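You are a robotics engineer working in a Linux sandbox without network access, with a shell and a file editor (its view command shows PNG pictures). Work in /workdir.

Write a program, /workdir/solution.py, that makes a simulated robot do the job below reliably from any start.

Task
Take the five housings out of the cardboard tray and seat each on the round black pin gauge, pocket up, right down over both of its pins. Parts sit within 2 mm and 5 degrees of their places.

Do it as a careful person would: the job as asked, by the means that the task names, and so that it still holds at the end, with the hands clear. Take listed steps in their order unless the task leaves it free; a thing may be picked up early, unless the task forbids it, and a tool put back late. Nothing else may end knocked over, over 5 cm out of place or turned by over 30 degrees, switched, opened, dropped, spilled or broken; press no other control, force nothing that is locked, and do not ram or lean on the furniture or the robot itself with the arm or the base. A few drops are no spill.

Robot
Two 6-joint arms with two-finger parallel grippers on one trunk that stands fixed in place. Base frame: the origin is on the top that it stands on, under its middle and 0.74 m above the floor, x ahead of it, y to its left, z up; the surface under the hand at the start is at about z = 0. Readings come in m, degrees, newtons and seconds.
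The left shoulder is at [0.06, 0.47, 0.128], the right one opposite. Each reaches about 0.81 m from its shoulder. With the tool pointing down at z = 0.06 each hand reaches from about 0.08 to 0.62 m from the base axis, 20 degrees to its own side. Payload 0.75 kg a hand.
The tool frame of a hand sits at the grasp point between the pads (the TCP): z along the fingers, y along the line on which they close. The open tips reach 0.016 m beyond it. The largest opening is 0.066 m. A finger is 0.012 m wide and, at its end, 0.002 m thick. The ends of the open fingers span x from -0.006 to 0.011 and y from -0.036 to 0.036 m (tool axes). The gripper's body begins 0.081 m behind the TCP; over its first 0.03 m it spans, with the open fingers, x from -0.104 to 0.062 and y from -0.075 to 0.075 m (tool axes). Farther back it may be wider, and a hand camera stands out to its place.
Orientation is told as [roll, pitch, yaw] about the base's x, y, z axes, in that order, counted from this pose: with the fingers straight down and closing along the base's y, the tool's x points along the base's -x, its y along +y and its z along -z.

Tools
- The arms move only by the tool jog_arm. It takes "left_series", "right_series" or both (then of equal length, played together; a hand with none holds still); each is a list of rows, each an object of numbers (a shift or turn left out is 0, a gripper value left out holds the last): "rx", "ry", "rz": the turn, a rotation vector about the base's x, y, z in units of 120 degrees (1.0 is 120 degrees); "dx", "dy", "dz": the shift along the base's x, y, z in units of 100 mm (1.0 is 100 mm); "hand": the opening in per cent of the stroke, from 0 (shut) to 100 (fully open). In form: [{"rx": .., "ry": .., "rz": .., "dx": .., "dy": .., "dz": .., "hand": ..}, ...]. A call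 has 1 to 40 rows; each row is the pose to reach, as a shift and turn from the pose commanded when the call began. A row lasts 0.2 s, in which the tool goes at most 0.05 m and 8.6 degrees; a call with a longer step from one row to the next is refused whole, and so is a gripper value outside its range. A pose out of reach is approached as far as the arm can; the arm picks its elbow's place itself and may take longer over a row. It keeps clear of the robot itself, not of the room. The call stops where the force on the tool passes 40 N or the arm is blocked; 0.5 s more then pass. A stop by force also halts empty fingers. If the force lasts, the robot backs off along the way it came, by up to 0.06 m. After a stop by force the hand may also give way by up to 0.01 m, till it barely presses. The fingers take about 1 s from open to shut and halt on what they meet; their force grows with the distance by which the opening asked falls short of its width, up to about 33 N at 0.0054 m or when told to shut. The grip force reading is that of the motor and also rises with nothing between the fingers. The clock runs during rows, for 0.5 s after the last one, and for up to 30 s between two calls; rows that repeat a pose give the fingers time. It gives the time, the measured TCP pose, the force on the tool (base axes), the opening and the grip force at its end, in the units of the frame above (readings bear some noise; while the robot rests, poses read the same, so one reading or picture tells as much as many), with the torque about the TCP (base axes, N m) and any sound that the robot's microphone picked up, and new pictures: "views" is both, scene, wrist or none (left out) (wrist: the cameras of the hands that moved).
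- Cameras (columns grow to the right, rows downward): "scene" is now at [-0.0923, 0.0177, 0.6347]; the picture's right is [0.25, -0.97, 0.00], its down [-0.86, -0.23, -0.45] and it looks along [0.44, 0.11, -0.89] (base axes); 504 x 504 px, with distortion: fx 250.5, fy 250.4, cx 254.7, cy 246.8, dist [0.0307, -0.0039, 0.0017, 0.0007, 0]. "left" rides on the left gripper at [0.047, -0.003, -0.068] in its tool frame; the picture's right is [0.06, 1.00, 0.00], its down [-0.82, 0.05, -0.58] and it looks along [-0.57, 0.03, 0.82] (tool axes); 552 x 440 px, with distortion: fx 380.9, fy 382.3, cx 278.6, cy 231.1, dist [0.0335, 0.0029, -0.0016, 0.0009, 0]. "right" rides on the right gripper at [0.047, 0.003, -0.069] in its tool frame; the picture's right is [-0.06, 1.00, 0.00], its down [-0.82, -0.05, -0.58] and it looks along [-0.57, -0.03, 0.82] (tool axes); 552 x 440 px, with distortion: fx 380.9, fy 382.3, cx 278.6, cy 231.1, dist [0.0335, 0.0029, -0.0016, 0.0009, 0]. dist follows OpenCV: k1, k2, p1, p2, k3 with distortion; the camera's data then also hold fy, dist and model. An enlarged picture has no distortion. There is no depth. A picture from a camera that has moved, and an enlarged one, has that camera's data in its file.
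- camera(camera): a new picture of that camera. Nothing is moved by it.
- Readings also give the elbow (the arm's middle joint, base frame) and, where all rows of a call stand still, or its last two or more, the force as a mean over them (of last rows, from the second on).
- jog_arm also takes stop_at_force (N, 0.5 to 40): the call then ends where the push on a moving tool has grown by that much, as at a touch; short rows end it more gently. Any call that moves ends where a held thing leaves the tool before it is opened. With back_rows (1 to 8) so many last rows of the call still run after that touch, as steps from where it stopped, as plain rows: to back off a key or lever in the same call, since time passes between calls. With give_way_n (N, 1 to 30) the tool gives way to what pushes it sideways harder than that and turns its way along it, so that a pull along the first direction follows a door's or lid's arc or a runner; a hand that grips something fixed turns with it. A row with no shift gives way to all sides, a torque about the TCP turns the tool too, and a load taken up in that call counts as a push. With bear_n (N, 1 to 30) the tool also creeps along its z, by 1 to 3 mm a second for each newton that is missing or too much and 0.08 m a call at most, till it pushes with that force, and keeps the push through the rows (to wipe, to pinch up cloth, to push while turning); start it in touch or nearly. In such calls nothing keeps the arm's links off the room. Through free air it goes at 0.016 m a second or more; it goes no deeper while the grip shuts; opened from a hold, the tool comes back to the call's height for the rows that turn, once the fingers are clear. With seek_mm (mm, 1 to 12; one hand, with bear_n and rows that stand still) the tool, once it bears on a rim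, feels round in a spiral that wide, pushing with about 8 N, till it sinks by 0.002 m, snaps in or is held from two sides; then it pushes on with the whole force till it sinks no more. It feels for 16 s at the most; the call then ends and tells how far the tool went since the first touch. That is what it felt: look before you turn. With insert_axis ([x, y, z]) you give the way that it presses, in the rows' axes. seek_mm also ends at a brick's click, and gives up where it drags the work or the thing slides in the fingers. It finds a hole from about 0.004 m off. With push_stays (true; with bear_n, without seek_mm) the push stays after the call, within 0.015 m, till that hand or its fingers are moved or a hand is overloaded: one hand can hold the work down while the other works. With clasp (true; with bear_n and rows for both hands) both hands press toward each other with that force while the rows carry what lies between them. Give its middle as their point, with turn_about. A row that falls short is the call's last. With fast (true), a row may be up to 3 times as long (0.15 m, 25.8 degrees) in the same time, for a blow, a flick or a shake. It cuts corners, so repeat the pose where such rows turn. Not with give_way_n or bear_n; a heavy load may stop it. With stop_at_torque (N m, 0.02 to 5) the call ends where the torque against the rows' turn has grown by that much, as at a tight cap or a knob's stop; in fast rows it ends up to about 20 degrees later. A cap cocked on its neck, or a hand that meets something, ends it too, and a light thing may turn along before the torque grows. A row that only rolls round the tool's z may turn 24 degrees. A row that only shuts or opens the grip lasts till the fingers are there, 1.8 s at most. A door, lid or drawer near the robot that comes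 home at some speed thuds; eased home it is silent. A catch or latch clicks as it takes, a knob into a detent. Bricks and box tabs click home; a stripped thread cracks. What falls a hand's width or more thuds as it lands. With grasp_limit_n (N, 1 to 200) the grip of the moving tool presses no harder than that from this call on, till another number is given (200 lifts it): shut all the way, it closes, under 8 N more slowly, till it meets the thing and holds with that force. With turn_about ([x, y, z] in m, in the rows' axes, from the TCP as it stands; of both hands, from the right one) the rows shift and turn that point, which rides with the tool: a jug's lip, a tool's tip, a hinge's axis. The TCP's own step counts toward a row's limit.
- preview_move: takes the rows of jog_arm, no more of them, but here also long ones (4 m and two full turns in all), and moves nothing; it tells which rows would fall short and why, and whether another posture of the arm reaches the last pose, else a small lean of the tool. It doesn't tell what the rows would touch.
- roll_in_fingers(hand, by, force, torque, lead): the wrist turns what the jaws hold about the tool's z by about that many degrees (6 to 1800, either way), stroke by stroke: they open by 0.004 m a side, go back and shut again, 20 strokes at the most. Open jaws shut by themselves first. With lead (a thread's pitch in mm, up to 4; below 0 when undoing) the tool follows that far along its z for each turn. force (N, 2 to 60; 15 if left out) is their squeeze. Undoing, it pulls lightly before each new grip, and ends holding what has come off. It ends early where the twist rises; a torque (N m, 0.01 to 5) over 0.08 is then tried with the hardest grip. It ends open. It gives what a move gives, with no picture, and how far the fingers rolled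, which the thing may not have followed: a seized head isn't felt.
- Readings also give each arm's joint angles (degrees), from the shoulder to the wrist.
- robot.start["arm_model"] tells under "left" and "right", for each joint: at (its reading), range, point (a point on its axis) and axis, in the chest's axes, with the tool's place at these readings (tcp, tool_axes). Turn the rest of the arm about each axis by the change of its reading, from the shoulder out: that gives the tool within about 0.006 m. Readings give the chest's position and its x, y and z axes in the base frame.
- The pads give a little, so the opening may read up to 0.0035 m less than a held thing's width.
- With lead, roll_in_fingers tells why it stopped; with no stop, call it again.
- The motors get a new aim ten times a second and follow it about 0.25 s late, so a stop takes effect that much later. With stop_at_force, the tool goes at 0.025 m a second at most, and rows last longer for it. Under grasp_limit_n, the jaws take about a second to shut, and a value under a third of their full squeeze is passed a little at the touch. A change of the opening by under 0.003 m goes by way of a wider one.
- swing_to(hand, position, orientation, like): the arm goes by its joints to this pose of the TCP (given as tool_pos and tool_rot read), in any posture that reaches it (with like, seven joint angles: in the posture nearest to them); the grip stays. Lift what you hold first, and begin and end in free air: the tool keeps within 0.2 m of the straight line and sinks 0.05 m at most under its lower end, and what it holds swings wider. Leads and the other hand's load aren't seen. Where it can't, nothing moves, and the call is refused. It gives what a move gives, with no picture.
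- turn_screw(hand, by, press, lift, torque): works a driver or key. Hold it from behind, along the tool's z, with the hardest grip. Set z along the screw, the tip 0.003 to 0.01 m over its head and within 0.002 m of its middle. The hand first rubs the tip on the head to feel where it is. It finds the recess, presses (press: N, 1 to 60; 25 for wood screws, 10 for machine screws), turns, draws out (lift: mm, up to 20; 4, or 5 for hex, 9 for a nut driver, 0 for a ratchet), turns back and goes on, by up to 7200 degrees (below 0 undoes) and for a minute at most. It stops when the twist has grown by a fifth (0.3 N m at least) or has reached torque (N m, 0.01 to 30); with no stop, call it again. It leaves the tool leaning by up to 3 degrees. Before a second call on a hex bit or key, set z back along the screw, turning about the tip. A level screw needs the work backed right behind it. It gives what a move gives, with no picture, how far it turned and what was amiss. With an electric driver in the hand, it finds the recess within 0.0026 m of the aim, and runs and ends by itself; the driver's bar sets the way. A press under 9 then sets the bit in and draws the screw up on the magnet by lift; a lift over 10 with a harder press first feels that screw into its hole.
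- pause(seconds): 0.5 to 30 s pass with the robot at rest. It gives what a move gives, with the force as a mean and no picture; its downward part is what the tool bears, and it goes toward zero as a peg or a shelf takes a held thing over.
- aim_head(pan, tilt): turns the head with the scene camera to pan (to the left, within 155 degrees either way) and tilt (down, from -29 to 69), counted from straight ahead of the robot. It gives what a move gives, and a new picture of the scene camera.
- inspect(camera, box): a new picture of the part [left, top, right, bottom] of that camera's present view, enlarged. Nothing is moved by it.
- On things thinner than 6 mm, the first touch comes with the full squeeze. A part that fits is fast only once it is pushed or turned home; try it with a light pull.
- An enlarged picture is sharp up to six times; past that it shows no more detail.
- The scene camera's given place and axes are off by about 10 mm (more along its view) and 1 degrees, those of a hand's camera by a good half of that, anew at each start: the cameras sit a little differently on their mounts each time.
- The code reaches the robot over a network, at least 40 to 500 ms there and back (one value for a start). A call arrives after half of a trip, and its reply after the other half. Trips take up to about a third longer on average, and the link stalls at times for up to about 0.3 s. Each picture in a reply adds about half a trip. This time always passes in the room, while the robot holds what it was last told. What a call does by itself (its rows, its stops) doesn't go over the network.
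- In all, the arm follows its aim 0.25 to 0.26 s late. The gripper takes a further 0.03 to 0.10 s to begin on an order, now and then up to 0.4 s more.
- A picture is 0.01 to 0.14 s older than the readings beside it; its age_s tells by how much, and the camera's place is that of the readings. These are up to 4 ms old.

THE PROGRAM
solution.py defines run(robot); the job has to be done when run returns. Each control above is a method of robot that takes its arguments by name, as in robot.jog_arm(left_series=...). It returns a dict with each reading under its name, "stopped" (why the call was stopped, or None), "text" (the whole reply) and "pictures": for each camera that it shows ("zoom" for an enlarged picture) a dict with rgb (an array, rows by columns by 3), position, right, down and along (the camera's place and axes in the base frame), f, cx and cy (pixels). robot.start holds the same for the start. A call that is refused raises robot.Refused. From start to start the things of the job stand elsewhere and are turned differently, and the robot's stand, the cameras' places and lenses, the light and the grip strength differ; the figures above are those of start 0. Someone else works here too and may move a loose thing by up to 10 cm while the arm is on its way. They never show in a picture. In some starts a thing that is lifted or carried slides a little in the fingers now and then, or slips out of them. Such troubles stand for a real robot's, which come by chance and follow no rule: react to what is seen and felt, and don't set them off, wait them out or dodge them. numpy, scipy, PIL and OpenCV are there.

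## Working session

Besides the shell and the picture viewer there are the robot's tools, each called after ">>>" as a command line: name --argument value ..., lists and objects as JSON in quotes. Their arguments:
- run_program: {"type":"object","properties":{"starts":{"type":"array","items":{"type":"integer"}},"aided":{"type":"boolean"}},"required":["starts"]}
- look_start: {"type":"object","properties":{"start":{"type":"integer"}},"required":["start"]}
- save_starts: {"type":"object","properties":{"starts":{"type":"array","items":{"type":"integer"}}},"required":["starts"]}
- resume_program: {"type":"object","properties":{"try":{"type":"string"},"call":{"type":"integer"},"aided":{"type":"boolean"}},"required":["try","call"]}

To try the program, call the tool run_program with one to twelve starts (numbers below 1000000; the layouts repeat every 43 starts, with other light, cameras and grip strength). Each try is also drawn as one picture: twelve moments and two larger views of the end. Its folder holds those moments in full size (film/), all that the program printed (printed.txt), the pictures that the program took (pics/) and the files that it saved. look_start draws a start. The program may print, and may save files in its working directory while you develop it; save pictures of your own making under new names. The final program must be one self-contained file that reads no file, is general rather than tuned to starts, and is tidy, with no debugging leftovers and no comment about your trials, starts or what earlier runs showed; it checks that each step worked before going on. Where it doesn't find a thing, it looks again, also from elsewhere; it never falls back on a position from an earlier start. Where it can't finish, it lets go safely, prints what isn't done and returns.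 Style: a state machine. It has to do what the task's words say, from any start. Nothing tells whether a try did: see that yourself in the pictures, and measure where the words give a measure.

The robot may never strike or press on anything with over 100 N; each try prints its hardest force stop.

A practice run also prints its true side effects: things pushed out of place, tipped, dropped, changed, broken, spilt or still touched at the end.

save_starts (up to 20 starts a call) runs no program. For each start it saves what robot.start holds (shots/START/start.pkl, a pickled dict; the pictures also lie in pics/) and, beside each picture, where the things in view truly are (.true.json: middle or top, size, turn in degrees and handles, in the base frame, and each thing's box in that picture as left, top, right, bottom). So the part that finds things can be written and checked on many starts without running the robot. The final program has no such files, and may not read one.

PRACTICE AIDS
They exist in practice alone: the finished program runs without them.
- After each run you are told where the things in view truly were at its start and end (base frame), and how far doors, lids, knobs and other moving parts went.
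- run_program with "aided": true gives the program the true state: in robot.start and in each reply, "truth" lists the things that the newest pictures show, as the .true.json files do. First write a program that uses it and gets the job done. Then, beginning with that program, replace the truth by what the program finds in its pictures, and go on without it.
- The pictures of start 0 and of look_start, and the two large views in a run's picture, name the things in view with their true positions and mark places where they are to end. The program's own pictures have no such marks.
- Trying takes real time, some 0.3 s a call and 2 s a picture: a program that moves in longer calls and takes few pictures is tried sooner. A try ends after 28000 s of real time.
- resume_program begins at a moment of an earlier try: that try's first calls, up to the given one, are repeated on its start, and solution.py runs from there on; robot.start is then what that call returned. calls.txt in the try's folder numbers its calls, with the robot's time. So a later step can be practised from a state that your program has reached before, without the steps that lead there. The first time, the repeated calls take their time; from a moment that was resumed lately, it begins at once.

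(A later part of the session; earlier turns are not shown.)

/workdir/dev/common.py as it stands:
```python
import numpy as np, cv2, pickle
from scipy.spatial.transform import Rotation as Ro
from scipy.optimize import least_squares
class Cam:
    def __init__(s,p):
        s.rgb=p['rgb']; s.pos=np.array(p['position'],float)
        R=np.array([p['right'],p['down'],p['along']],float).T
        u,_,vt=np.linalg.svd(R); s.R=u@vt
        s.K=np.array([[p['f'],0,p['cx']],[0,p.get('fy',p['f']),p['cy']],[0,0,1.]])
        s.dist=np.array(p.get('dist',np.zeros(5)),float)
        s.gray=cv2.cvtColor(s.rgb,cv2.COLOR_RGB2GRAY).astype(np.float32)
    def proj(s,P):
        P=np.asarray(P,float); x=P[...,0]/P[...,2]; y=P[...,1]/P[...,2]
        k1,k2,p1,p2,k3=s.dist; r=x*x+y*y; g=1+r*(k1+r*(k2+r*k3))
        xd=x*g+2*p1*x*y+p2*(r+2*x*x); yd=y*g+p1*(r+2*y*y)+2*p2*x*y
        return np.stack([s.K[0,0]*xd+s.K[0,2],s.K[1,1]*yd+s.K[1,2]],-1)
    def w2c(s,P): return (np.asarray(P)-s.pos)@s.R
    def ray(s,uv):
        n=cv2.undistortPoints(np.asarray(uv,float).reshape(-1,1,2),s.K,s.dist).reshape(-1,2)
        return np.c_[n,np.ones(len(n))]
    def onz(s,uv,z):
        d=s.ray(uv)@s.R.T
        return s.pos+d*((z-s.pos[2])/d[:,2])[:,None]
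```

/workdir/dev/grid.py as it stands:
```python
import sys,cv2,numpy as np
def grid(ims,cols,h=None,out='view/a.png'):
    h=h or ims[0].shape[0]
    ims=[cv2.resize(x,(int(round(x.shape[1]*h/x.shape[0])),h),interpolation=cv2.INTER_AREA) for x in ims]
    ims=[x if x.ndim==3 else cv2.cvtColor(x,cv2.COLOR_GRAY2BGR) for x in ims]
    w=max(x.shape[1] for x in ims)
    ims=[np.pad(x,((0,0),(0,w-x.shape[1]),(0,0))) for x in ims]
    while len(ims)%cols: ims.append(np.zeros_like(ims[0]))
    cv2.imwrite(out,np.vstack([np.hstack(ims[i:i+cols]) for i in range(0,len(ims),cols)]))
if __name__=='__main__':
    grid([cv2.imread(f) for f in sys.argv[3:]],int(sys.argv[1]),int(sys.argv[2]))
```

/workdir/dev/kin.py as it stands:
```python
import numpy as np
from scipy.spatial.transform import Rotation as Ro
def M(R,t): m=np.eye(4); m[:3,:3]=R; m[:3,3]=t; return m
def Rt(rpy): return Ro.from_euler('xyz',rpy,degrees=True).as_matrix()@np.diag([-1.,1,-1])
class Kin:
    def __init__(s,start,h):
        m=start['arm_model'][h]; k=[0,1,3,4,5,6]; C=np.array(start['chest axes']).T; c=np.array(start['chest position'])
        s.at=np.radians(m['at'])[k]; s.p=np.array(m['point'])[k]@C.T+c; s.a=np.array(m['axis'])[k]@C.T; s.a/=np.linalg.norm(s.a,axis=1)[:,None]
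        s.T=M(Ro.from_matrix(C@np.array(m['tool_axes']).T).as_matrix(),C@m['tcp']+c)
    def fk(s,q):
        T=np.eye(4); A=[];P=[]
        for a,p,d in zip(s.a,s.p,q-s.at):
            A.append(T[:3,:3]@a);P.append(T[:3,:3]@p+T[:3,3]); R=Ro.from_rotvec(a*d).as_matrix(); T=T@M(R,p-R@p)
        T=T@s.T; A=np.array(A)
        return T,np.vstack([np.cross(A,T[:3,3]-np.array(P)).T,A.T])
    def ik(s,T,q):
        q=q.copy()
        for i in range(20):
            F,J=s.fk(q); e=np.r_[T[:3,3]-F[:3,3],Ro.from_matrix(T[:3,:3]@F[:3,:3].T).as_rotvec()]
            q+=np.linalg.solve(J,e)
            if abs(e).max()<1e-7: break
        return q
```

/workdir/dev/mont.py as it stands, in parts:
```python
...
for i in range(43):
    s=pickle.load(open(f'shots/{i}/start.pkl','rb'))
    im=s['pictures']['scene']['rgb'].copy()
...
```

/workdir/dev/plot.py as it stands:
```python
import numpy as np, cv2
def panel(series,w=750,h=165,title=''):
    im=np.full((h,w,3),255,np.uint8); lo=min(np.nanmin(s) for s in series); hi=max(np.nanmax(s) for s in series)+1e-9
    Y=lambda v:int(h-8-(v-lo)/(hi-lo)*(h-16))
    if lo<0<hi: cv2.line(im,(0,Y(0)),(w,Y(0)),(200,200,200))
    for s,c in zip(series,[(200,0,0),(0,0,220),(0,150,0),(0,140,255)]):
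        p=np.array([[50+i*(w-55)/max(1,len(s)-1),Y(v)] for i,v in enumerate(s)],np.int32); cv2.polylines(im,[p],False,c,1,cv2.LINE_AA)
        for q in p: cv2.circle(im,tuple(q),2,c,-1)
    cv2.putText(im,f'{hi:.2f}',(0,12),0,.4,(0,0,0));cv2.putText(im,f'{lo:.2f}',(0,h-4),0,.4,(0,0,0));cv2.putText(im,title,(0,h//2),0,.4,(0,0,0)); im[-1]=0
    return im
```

>>> run_program --starts '[0]'

```text
start 0: the program ran to its end; ended at 30 s after 18 calls; force stops 0; side effects: none; picture: runs/008_start0/film.png
truly, at the start (base frame, m): deburred housing middle [0.327, 0.46, 0.012], turned -140.0 degrees; deburred housing middle [0.373, 0.341, 0.012], turned -130.0 degrees; deburred housing middle [0.295, 0.308, 0.012], turned 55.0 degrees; deburred housing middle [0.342, 0.166, 0.012], turned -20.0 degrees; deburred housing middle [0.217, 0.128, 0.012], turned -60.0 degrees; tagged cardboard tray middle [0.325, 0.284, 0.026], turned -15.0 degrees
truly, at the end (base frame, m): deburred housing middle [0.327, 0.46, 0.012], turned -140.0 degrees; deburred housing middle [0.373, 0.341, 0.012], turned -130.0 degrees; deburred housing middle [0.295, 0.308, 0.012], turned 55.0 degrees; deburred housing middle [0.342, 0.166, 0.012], turned -20.0 degrees; deburred housing middle [0.217, 0.128, 0.012], turned -60.0 degrees; tagged cardboard tray middle [0.325, 0.284, 0.026], turned -15.0 degrees
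```

```bash
cd /workdir; cat runs/008_start0/printed.txt; cat > dev/p1.py <<'E'
import sys; sys.path.insert(0,'dev')
from common import *
from kin import *
from grid import grid
L=pickle.load(open('runs/008_start0/log.pkl','rb'))
ims=[]
ps=[r for t,r in L if t=='p']; zs=[r for t,r in L if t=='pz']
for k,(r,z) in enumerate(zip(ps,zs)):
    c=Cam(z['pictures']['zoom']); W=M(Rt(r['right_tool_rot']),r['right_tool_pos']); im=cv2.resize(np.clip((c.rgb[...,::-1]/255.)**0.55*255,0,255).astype(np.uint8),None,fx=1.6,fy=1.6,interpolation=cv2.INTER_CUBIC)
    for a in np.arange(-0.12,0.121,0.01):
        for b in np.arange(-0.2,0.031,0.01):
            p=np.array([0,a,b] if k==0 else [a,0,b]); u=c.proj(c.w2c(W[:3,:3]@p+W[:3,3]))*1.6
            cv2.circle(im,tuple(u.astype(int)),3 if abs(a)<1e-6 and abs(b)<1e-6 else 1,(0,0,255) if round(a*100)%5==0 or round(b*100)%5==0 else (0,255,255),-1)
    ims.append(im)
grid(ims,2)
E
python3 dev/p1.py
```

```text
(no output)
```

View /workdir/view/a.png

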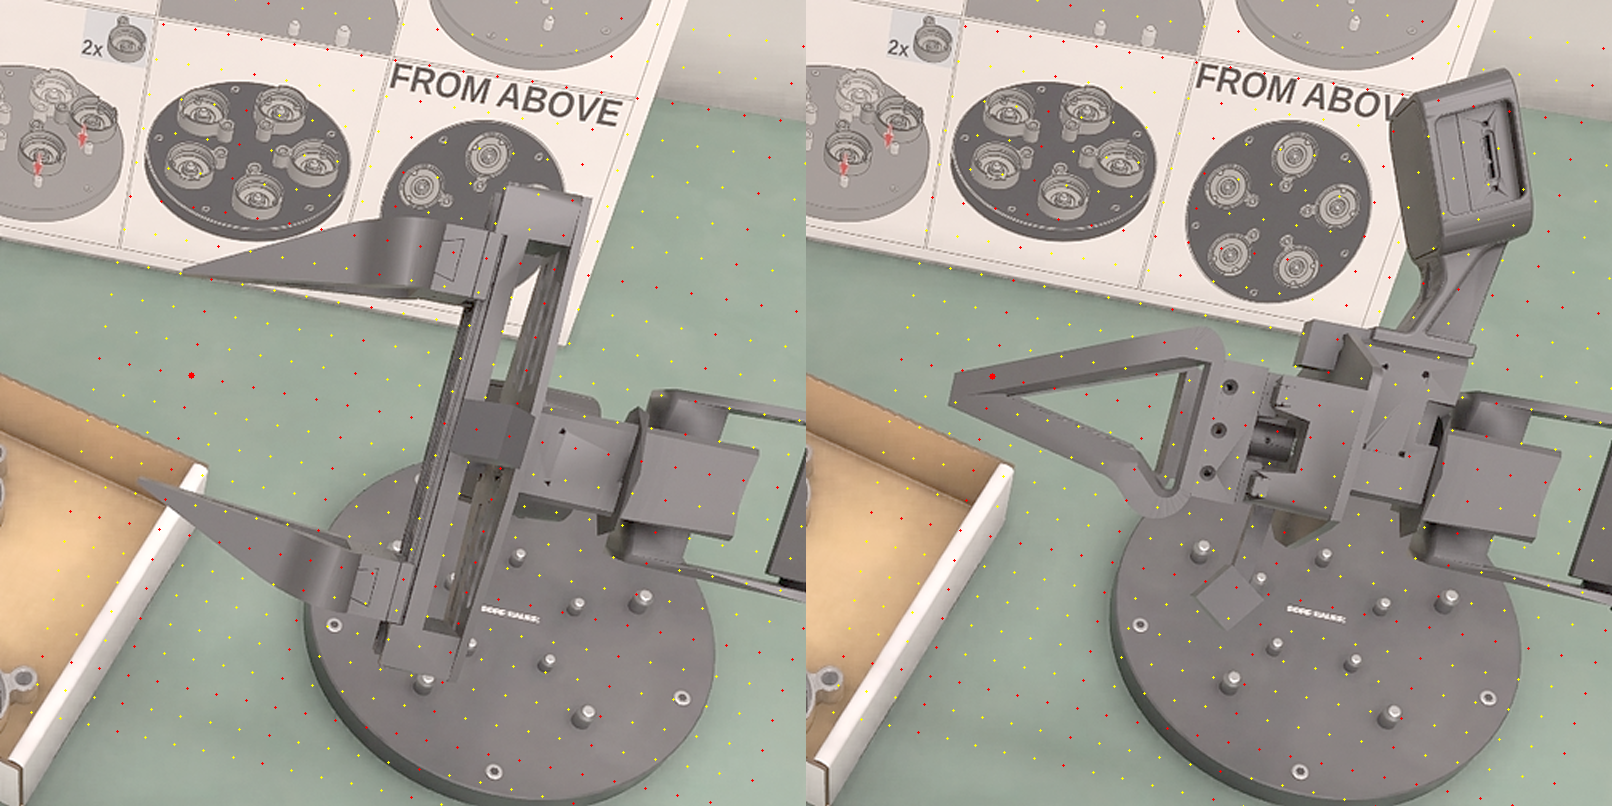

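```bash
cd /workdir; cat > dev/stat.py <<'E'
import json,numpy as np
rot=lambda a:np.array([[np.cos(a),-np.sin(a)],[np.sin(a),np.cos(a)]])
rows=[]
for i in range(43):
    t=json.load(open(f'shots/{i}/pics/000_scene.true.json'))['things']
    tr=[x for x in t if 'tray' in x['name']][0]; Rt=rot(np.radians(tr['yaw']))
    hs=[(np.array(x['centre'][:2])-0.0078*rot(np.radians(x['yaw']))[:,0],np.radians(x['yaw']),x['centre'][2]) for x in t if 'hous' in x['name']]
    for k,(p,a,z) in enumerate(hs):
        l=(p-tr['centre'][:2])@Rt; gap=np.array([0.103,0.2295])-abs(l)
        best={}
        for ph in range(-180,180,5):
            F=np.array([[sx*0.023,sy*0.051] for sx in(-1,1) for sy in(-1,1)])@rot(a+np.radians(ph)).T+p
            g=(np.array([0.100,0.2175])-abs((F-tr['centre'][:2])@Rt)).min()
            best[ph]=g
        nb=min(np.linalg.norm(p-q) for j,(q,_,_) in enumerate(hs) if j!=k)
        rows.append((i,*gap*1000,max(v for ph,v in best.items() if abs(ph)<=50)*1000,max(v for ph,v in best.items() if abs(ph)<=15)*1000,nb*1000,np.hypot(*(p-[.06,.47])),np.hypot(*(p-[.06,-.47])),z,*p))
R=np.array(rows); ins=(R[:,1]>0)&(R[:,2]>0)
np.set_printoptions(suppress=True,precision=3,linewidth=150)
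print('outside',R[~ins][:,[0,1,2,6,7,8,9,10]])
I=R[ins]; print('gapx',np.sort(I[:,1])[:12],'gapy',np.sort(I[:,2])[:12]); print('best50',np.sort(I[:,3])[:30].round(0)); print('best15 <3:',(I[:,4]<3).sum(),len(I)); print('nb',np.sort(R[:,5])[:8])
print('min reach',np.sort(R[:,6:8].min(1))[-8:],np.sort(R[:,6:8].min(1))[:5],'right ok',(R[:,7]<0.56).sum())
E
python3 dev/stat.py
```

```text
outside [[   6.     -93.533  166.232    0.348    0.613    0.009    0.157    0.136]
 [  12.     -99.542  215.748    0.321    0.634    0.009    0.137    0.159]
 [  17.     -87.849   18.447    0.523    0.444    0.009    0.172   -0.041]
 [  28.    -148.408   99.289    0.391    0.549    0.009    0.073    0.079]
 [  31.    -163.076  103.366    0.464    0.479    0.009    0.093    0.008]
 [  34.     -30.251  171.614    0.444    0.752    0.009    0.409    0.196]
 [  41.     -29.568  164.388    0.527    0.607    0.009    0.376    0.049]]
gapx [27.935 27.948 29.316 29.421 29.43  29.601 30.    30.17  30.219 30.404 31.301 31.335] gapy [37.232 38.049 39.836 41.931 43.077 44.005 46.118 46.291 46.549 46.605 47.294 48.17 ]
best50 [-24. -23. -23. -20. -20. -19. -19. -18. -17. -16. -16. -15. -14. -14. -14. -14. -13. -12. -12. -12. -11. -10.  -9.  -8.  -8.  -7.  -7.  -6.  -6.
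  -6.]
best15 <3: 88 208
nb [69.138 69.138 78.105 78.105 84.334 84.334 85.568 85.568]
min reach [0.545 0.546 0.548 0.551 0.555 0.555 0.575 0.603] [0.2   0.201 0.204 0.208 0.208] right ok 43
```

```bash
cd /workdir
cat > dev/fi.py <<'E'
import sys; sys.path.insert(0,'dev')
from common import *
from kin import *
from grid import grid
def samp(a,uv): return cv2.remap(a,uv[...,0].astype(np.float32),uv[...,1].astype(np.float32),cv2.INTER_LINEAR,borderMode=cv2.BORDER_CONSTANT)
items=[]
def add(r,h,key):
    c=Cam(r['pictures'][h]); W=M(Rt(r[h+'_tool_rot']),r[h+'_tool_pos']); X=np.linalg.inv(M(c.R,c.pos))@W
    f=np.log(cv2.GaussianBlur(c.rgb.astype(np.float32).max(2),(0,0),1.0)+10)
    items.append(dict(c=c,X=X,w=r[h+'_gripper_width'],key=key,f=f,h=h))
L=pickle.load(open('runs/008_start0/log.pkl','rb'))
for t,r in L:
    if t in('fleft','fright') and r[t[1:]+'_gripper_width']>0.03: add(r,t[1:],(0,t[1:]))
for i in range(1,43):
    s=pickle.load(open(f'shots/{i}/start.pkl','rb'))
    for h in('left','right'): add(s,h,(i,h))
for h in('left','right'):
    Xs=np.array([np.linalg.inv(it['X']) for it in items if it['h']==h]); print(h,Xs.mean(0).round(4)[:3].tolist(),Xs[:,:3,3].std(0).round(4))
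    X=np.linalg.inv(Xs.mean(0))
    for it in items:
        if it['h']==h: it['X']=X
print([(it['c'].K[0,0].round(),it['c'].rgb.shape[:2]) for it in items[::9]])
keys=sorted(set(it['key'] for it in items))
def model(v,w):
    xb,xc,y0,yb,sx,sy,tx,ty=v; P=[];N=[]
    for s in(-1,1):
        segs=[([xb,w/2+y0+yb,.016],[sx,sy,-1],np.linspace(.003,.024,14)),([xb,w/2+y0,.016],[xc-xb,0,0],np.linspace(.2,.8,10)),([xc,w/2+y0,.016],[-tx,ty,-1],np.linspace(.003,.04,18))]
        for a,d,ts in segs:
            a=np.array(a)*[1,s,1]; d=np.array(d)*[1,s,1]; P.append(a+ts[:,None]*d); N.append(np.tile(d/np.linalg.norm(d)*s,(len(ts),1))*(-1 if d[2]<0 and d[0]>0 else 1))
    return np.vstack(P),np.vstack(N)
def pj(it,q,P,T=None):
    X=(Ro.from_rotvec(q[:3]).apply(P)+q[3:])@it['X'][:3,:3].T+it['X'][:3,3]; uv=it['c'].proj(X)
    if T is None: return uv
    t=pj(it,q,P+T*1e-4)-uv; t/=np.linalg.norm(t,axis=1)[:,None]; return uv,np.c_[-t[:,1],t[:,0]]
v=np.array([.005,-.005,0,.002,.37,.37,.37,0.0]); v0=v.copy(); Q={}
for it in items:
    if it['key'] in Q: continue
    P,T=model(v,it['w']); uv,n=pj(it,np.zeros(6),P,T); best=(-9,)
    g=np.stack(np.meshgrid(*[np.arange(-.012,.0121,.001)]*3),-1).reshape(-1,3)
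    U=it['c'].proj((P[None]+g[:,None])@it['X'][:3,:3].T+it['X'][:3,3])
    sc=np.clip(samp(it['f'],U+n*3)-samp(it['f'],U-n*3),-.5,.5).mean(1); k=sc.argmax(); Q[it['key']]=np.r_[0,0,0,g[k]]; it['sc']=sc[k]
from scipy.sparse import lil_matrix
x=np.r_[v,np.concatenate([Q[k] for k in keys])]
for Ls in(8,6,4,3,2):
    Ms=[]
    for it in items:
        k=8+6*keys.index(it['key']); P,T=model(x[:8],it['w']); uv,n=pj(it,x[k:k+6],P,T); s=np.arange(-Ls-1,Ls+1.01,.5)
        p=samp(it['f'],uv[:,None]+n[:,None]*s[None,:,None]); g=p[:,2:]-p[:,:-2]; j=g[:,1:-1].argmax(1)+1; r=np.arange(len(j)); a,b,cc=g[r,j-1],g[r,j],g[r,j+1]
        o=s[j+1]+np.clip(.25*(a-cc)/np.minimum(a-2*b+cc,-1e-9),-.3,.3); Ms.append((k,uv+n*o[:,None],n*(b>0.06)[:,None]))
    def res(x):
        out=[]
        for it,(k,m,n) in zip(items,Ms): out.append(((pj(it,x[k:k+6],model(x[:8],it['w'])[0])-m)*n).sum(1))
        return np.r_[np.concatenate(out),(x[8:].reshape(-1,6)/[.007,.007,.007,.004,.004,.004]*.3).ravel()]
    N=len(Ms[0][1]); S=lil_matrix((N*len(items)+len(x)-8,len(x)),dtype=int)
    for i,(k,_,_) in enumerate(Ms): S[i*N:(i+1)*N,:8]=1; S[i*N:(i+1)*N,k:k+6]=1
    for i in range(len(x)-8): S[N*len(items)+i,8+i]=1
    s=least_squares(res,x,jac_sparsity=S,loss='soft_l1',f_scale=.5,x_scale='jac',max_nfev=12); x=s.x
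    print(x[:8].round(5).tolist(),np.median(abs(s.fun)).round(3))
q=x[8:].reshape(-1,6); print('mean',np.degrees(q[:,:3].mean(0)).round(2),q[:,3:].mean(0).round(4),'std',np.degrees(q[:,:3].std(0)).round(2),q[:,3:].std(0).round(4),'max',abs(q[:,3:]).max(0).round(4))
E_=np.sqrt(np.mean(np.minimum(s.fun[:N*len(items)].reshape(-1,N)**2,4),1)); print(E_.round(2)[:6],np.sort(E_).round(2)[-8:])
ims=[]
for i in [0,2]+list(np.argsort(-E_)[:4]):
    it=items[i]; k=Ms[i][0]; im=it['c'].rgb[...,::-1].copy()
    for u in pj(it,x[k:k+6],model(x[:8],it['w'])[0]): cv2.circle(im,tuple((u*16).astype(int)),18,(0,0,255),-1,cv2.LINE_AA,4)
    ims.append(im)
grid(ims,3,360)
E
python3 dev/fi.py
```

```text
left [[0.06, -0.8168, -0.5738, 0.047], [0.9982, 0.0492, 0.0344, -0.0028], [0.0001, -0.5749, 0.8183, -0.0681]] [0.0007 0.0007 0.0002]
right [[-0.0596, -0.8167, -0.574, 0.047], [0.9982, -0.0487, -0.0343, 0.0028], [0.0001, -0.575, 0.8181, -0.068]] [0.0004 0.0004 0.0002]
[(np.float64(381.0), (440, 552)), (np.float64(381.0), (440, 552)), (np.float64(381.0), (440, 552)), (np.float64(381.0), (440, 552)), (np.float64(381.0), (440, 552)), (np.float64(381.0), (440, 552)), (np.float64(381.0), (440, 552)), (np.float64(381.0), (440, 552)), (np.float64(381.0), (440, 552)), (np.float64(381.0), (440, 552))]
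[0.00505, -0.00377, -0.0, 0.00252, 0.35099, 0.22282, 0.3453, 0.01544] 0.275
[0.00505, -0.00354, -3e-05, 0.00222, 0.34691, 0.23966, 0.32905, 0.02435] 0.224
[0.00552, -0.0033, -0.00018, 0.0022, 0.31609, 0.15158, 0.36223, 0.05491] 0.182
[0.00592, -0.00348, -0.00038, 0.00171, 0.27065, 0.2568, 0.38329, 0.09222] 0.181
[0.00598, -0.00361, -0.00043, 0.00176, 0.24563, 0.32157, 0.37307, 0.10127] 0.171
mean [-0.1   0.12 -0.09] [0.0029 0.0005 0.0005] std [1.57 1.67 1.45] [0.0045 0.004  0.0058] max [0.0113 0.0132 0.0148]
[0.91 1.06 0.99 0.3  0.29 0.22] [0.86 0.91 0.91 0.92 0.99 1.06 1.22 1.25]
```

View /workdir/view/a.png

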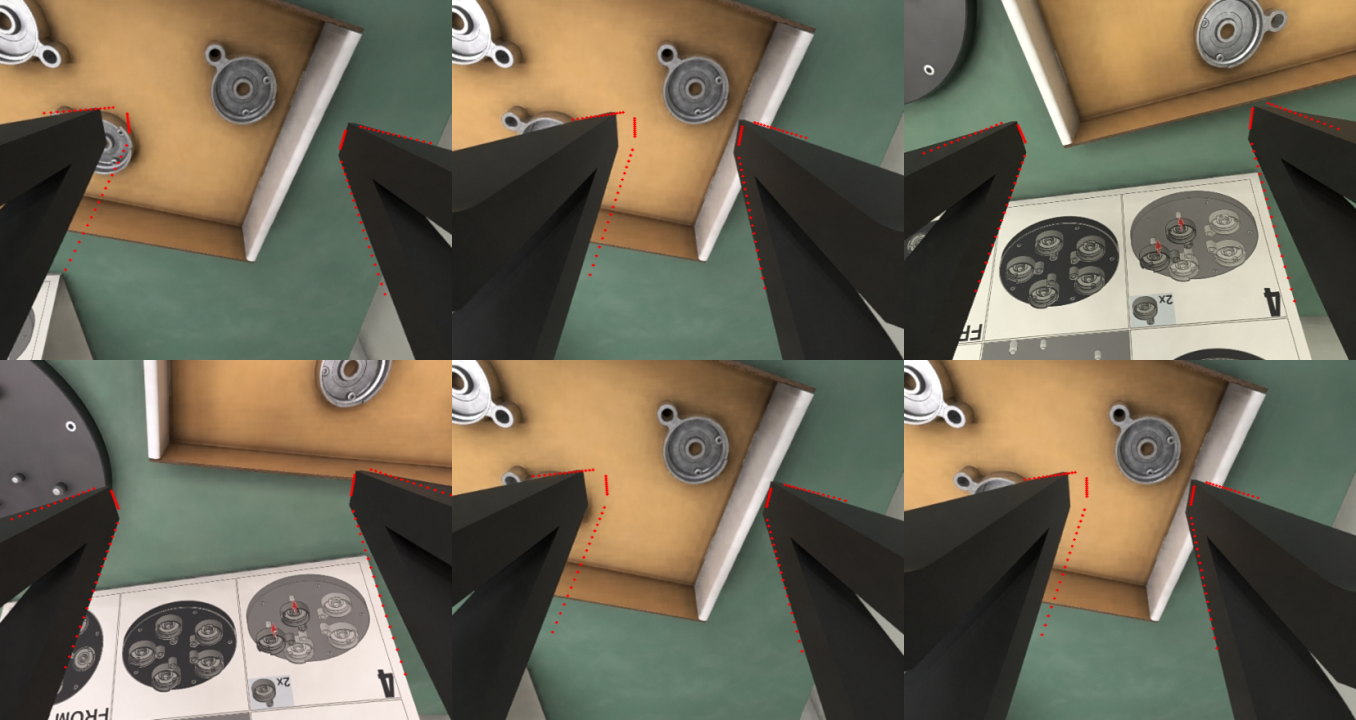

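```bash
cd /workdir; python3 - <<'E'
s=open('dev/fi.py').read()
a=s.index("v=np.array([.005,-.005"); 
head=s[:a]; tail=s[a:]
tail=tail.replace("v=np.array([.005,-.005,0,.002,.37,.37,.37,0.0]); v0=v.copy(); Q={}","""
v=np.array([.005,-.005,0,.002,.3,.37,.37,0.05]); Q={}
its=[it for it in items if it['key']==(0,'right')]; t=np.zeros(3)
def corner(it):
    m=(it['f']<np.log(72)).astype(np.uint8); m=cv2.morphologyEx(m,cv2.MORPH_OPEN,np.ones((3,3))); cs,_=cv2.findContours(m,cv2.RETR_EXTERNAL,cv2.CHAIN_APPROX_NONE)
    return np.vstack([c[:,0] for c in cs if len(c)>200]).astype(float)
from scipy.spatial import cKDTree
trees=[cKDTree(corner(it)) for it in its]
r0=lambda x:np.r_[np.concatenate([tr.query(pj(it,np.r_[0,0,0,x[8:]],model(x[:8],it['w'])[0]))[0] for it,tr in zip(its,trees)]),(x[0]+x[1])*1e4,(x[:8]-v)/[.002,.002,.001,.001,.1,.1,.1,.1]]
s=least_squares(r0,np.r_[v,-0.002,0.003,0.0],x_scale=[.001]*4+[.1]*4+[.001]*3,diff_step=1e-2); v=s.x[:8]; print('seed',s.x.round(4),abs(s.fun).mean())
""").replace("np.arange(-.012,.0121,.001)","np.arange(-.016,.0161,.001)").replace("*.3).ravel()]","*[2,2,2,.3,.3,.3]).ravel()]")
open('dev/fi.py','w').write(head+tail)
E
python3 dev/fi.py | tail -9
```

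```text
left [[0.06, -0.8168, -0.5738, 0.047], [0.9982, 0.0492, 0.0344, -0.0028], [0.0001, -0.5749, 0.8183, -0.0681]] [0.0007 0.0007 0.0002]
right [[-0.0596, -0.8167, -0.574, 0.047], [0.9982, -0.0487, -0.0343, 0.0028], [0.0001, -0.575, 0.8181, -0.068]] [0.0004 0.0004 0.0002]
[(np.float64(381.0), (440, 552)), (np.float64(381.0), (440, 552)), (np.float64(381.0), (440, 552)), (np.float64(381.0), (440, 552)), (np.float64(381.0), (440, 552)), (np.float64(381.0), (440, 552)), (np.float64(381.0), (440, 552)), (np.float64(381.0), (440, 552)), (np.float64(381.0), (440, 552)), (np.float64(381.0), (440, 552))]
seed [ 5.300e-03 -5.400e-03 -2.000e-04 -1.100e-03  1.460e-01  5.803e-01
  4.072e-01  1.174e-01 -4.400e-03  6.500e-03  4.500e-03] 0.520411937661969Traceback (most recent call last):
  File "/workdir/dev/fi.py", line 51, in <module>
    sc=np.clip(samp(it['f'],U+n*3)-samp(it['f'],U-n*3),-.5,.5).mean(1); k=sc.argmax(); Q[it['key']]=np.r_[0,0,0,g[k]]; it['sc']=sc[k]
               ~~~~^^^^^^^^^^^^^^^
  File "/workdir/dev/fi.py", line 5, in samp
    def samp(a,uv): return cv2.remap(a,uv[...,0].astype(np.float32),uv[...,1].astype(np.float32),cv2.INTER_LINEAR,borderMode=cv2.BORDER_CONSTANT)
                           ~~~~~~~~~^^^^^^^^^^^^^^^^^^^^^^^^^^^^^^^^^^^^^^^^^^^^^^^^^^^^^^^^^^^^^^^^^^^^^^^^^^^^^^^^^^^^^^^^^^^^^^^^^^^^^^^^^^^^^
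cv2.error: OpenCV(4.12.0) /io/opencv/modules/imgproc/src/imgwarp.cpp:1713: error: (-215:Assertion failed) dst.cols < SHRT_MAX && dst.rows < SHRT_MAX && src.cols < SHRT_MAX && src.rows < SHRT_MAX in function 'remap'
```

View /workdir/view/a.png

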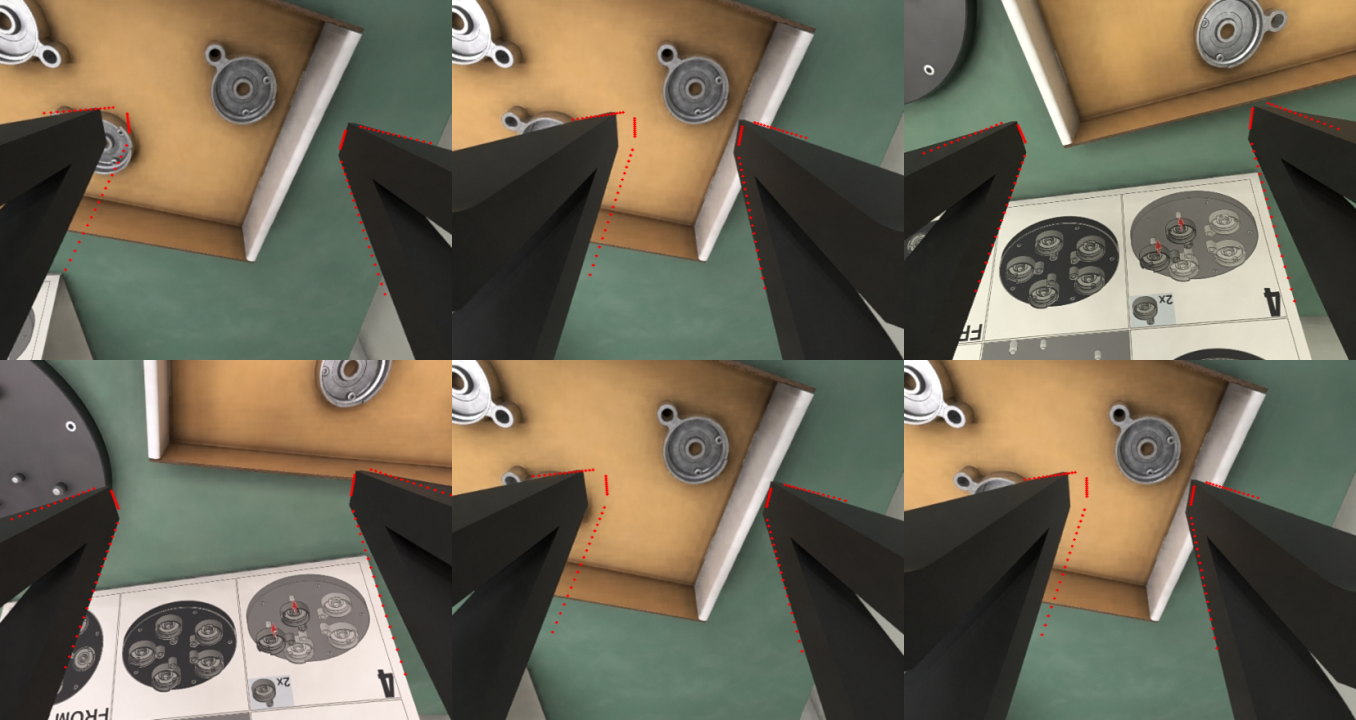

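```bash
cd /workdir; sed -i 's/np.arange(-.016,.0161,.001)/np.arange(-.015,.0151,.001)/' dev/fi.py; python3 dev/fi.py | tail -7
```

```text
[0.00525, -0.00533, -0.00027, -0.00101, 0.14977, 0.58453, 0.40027, 0.11674] 0.23
[0.00518, -0.00529, -0.00029, -0.0007, 0.15614, 0.57684, 0.39128, 0.11375] 0.154
[0.00821, -0.00162, -0.00012, 0.00168, 0.20629, 0.41126, 0.35681, 0.09636] 0.136
[0.00842, -0.00151, -0.00014, 0.00137, 0.19883, 0.43493, 0.35884, 0.09744] 0.13
[0.00859, -0.00134, -0.00013, 0.00135, 0.19891, 0.43367, 0.35788, 0.09695] 0.129
mean [ 0.04 -0.01  0.02] [0.0005 0.0006 0.    ] std [0.37 0.21 0.36] [0.0046 0.0036 0.0055] max [0.0122 0.0098 0.0146]
[0.2  0.52 0.41 0.18 0.24 0.42] [0.41 0.42 0.43 0.45 0.47 0.47 0.52 0.54]
```

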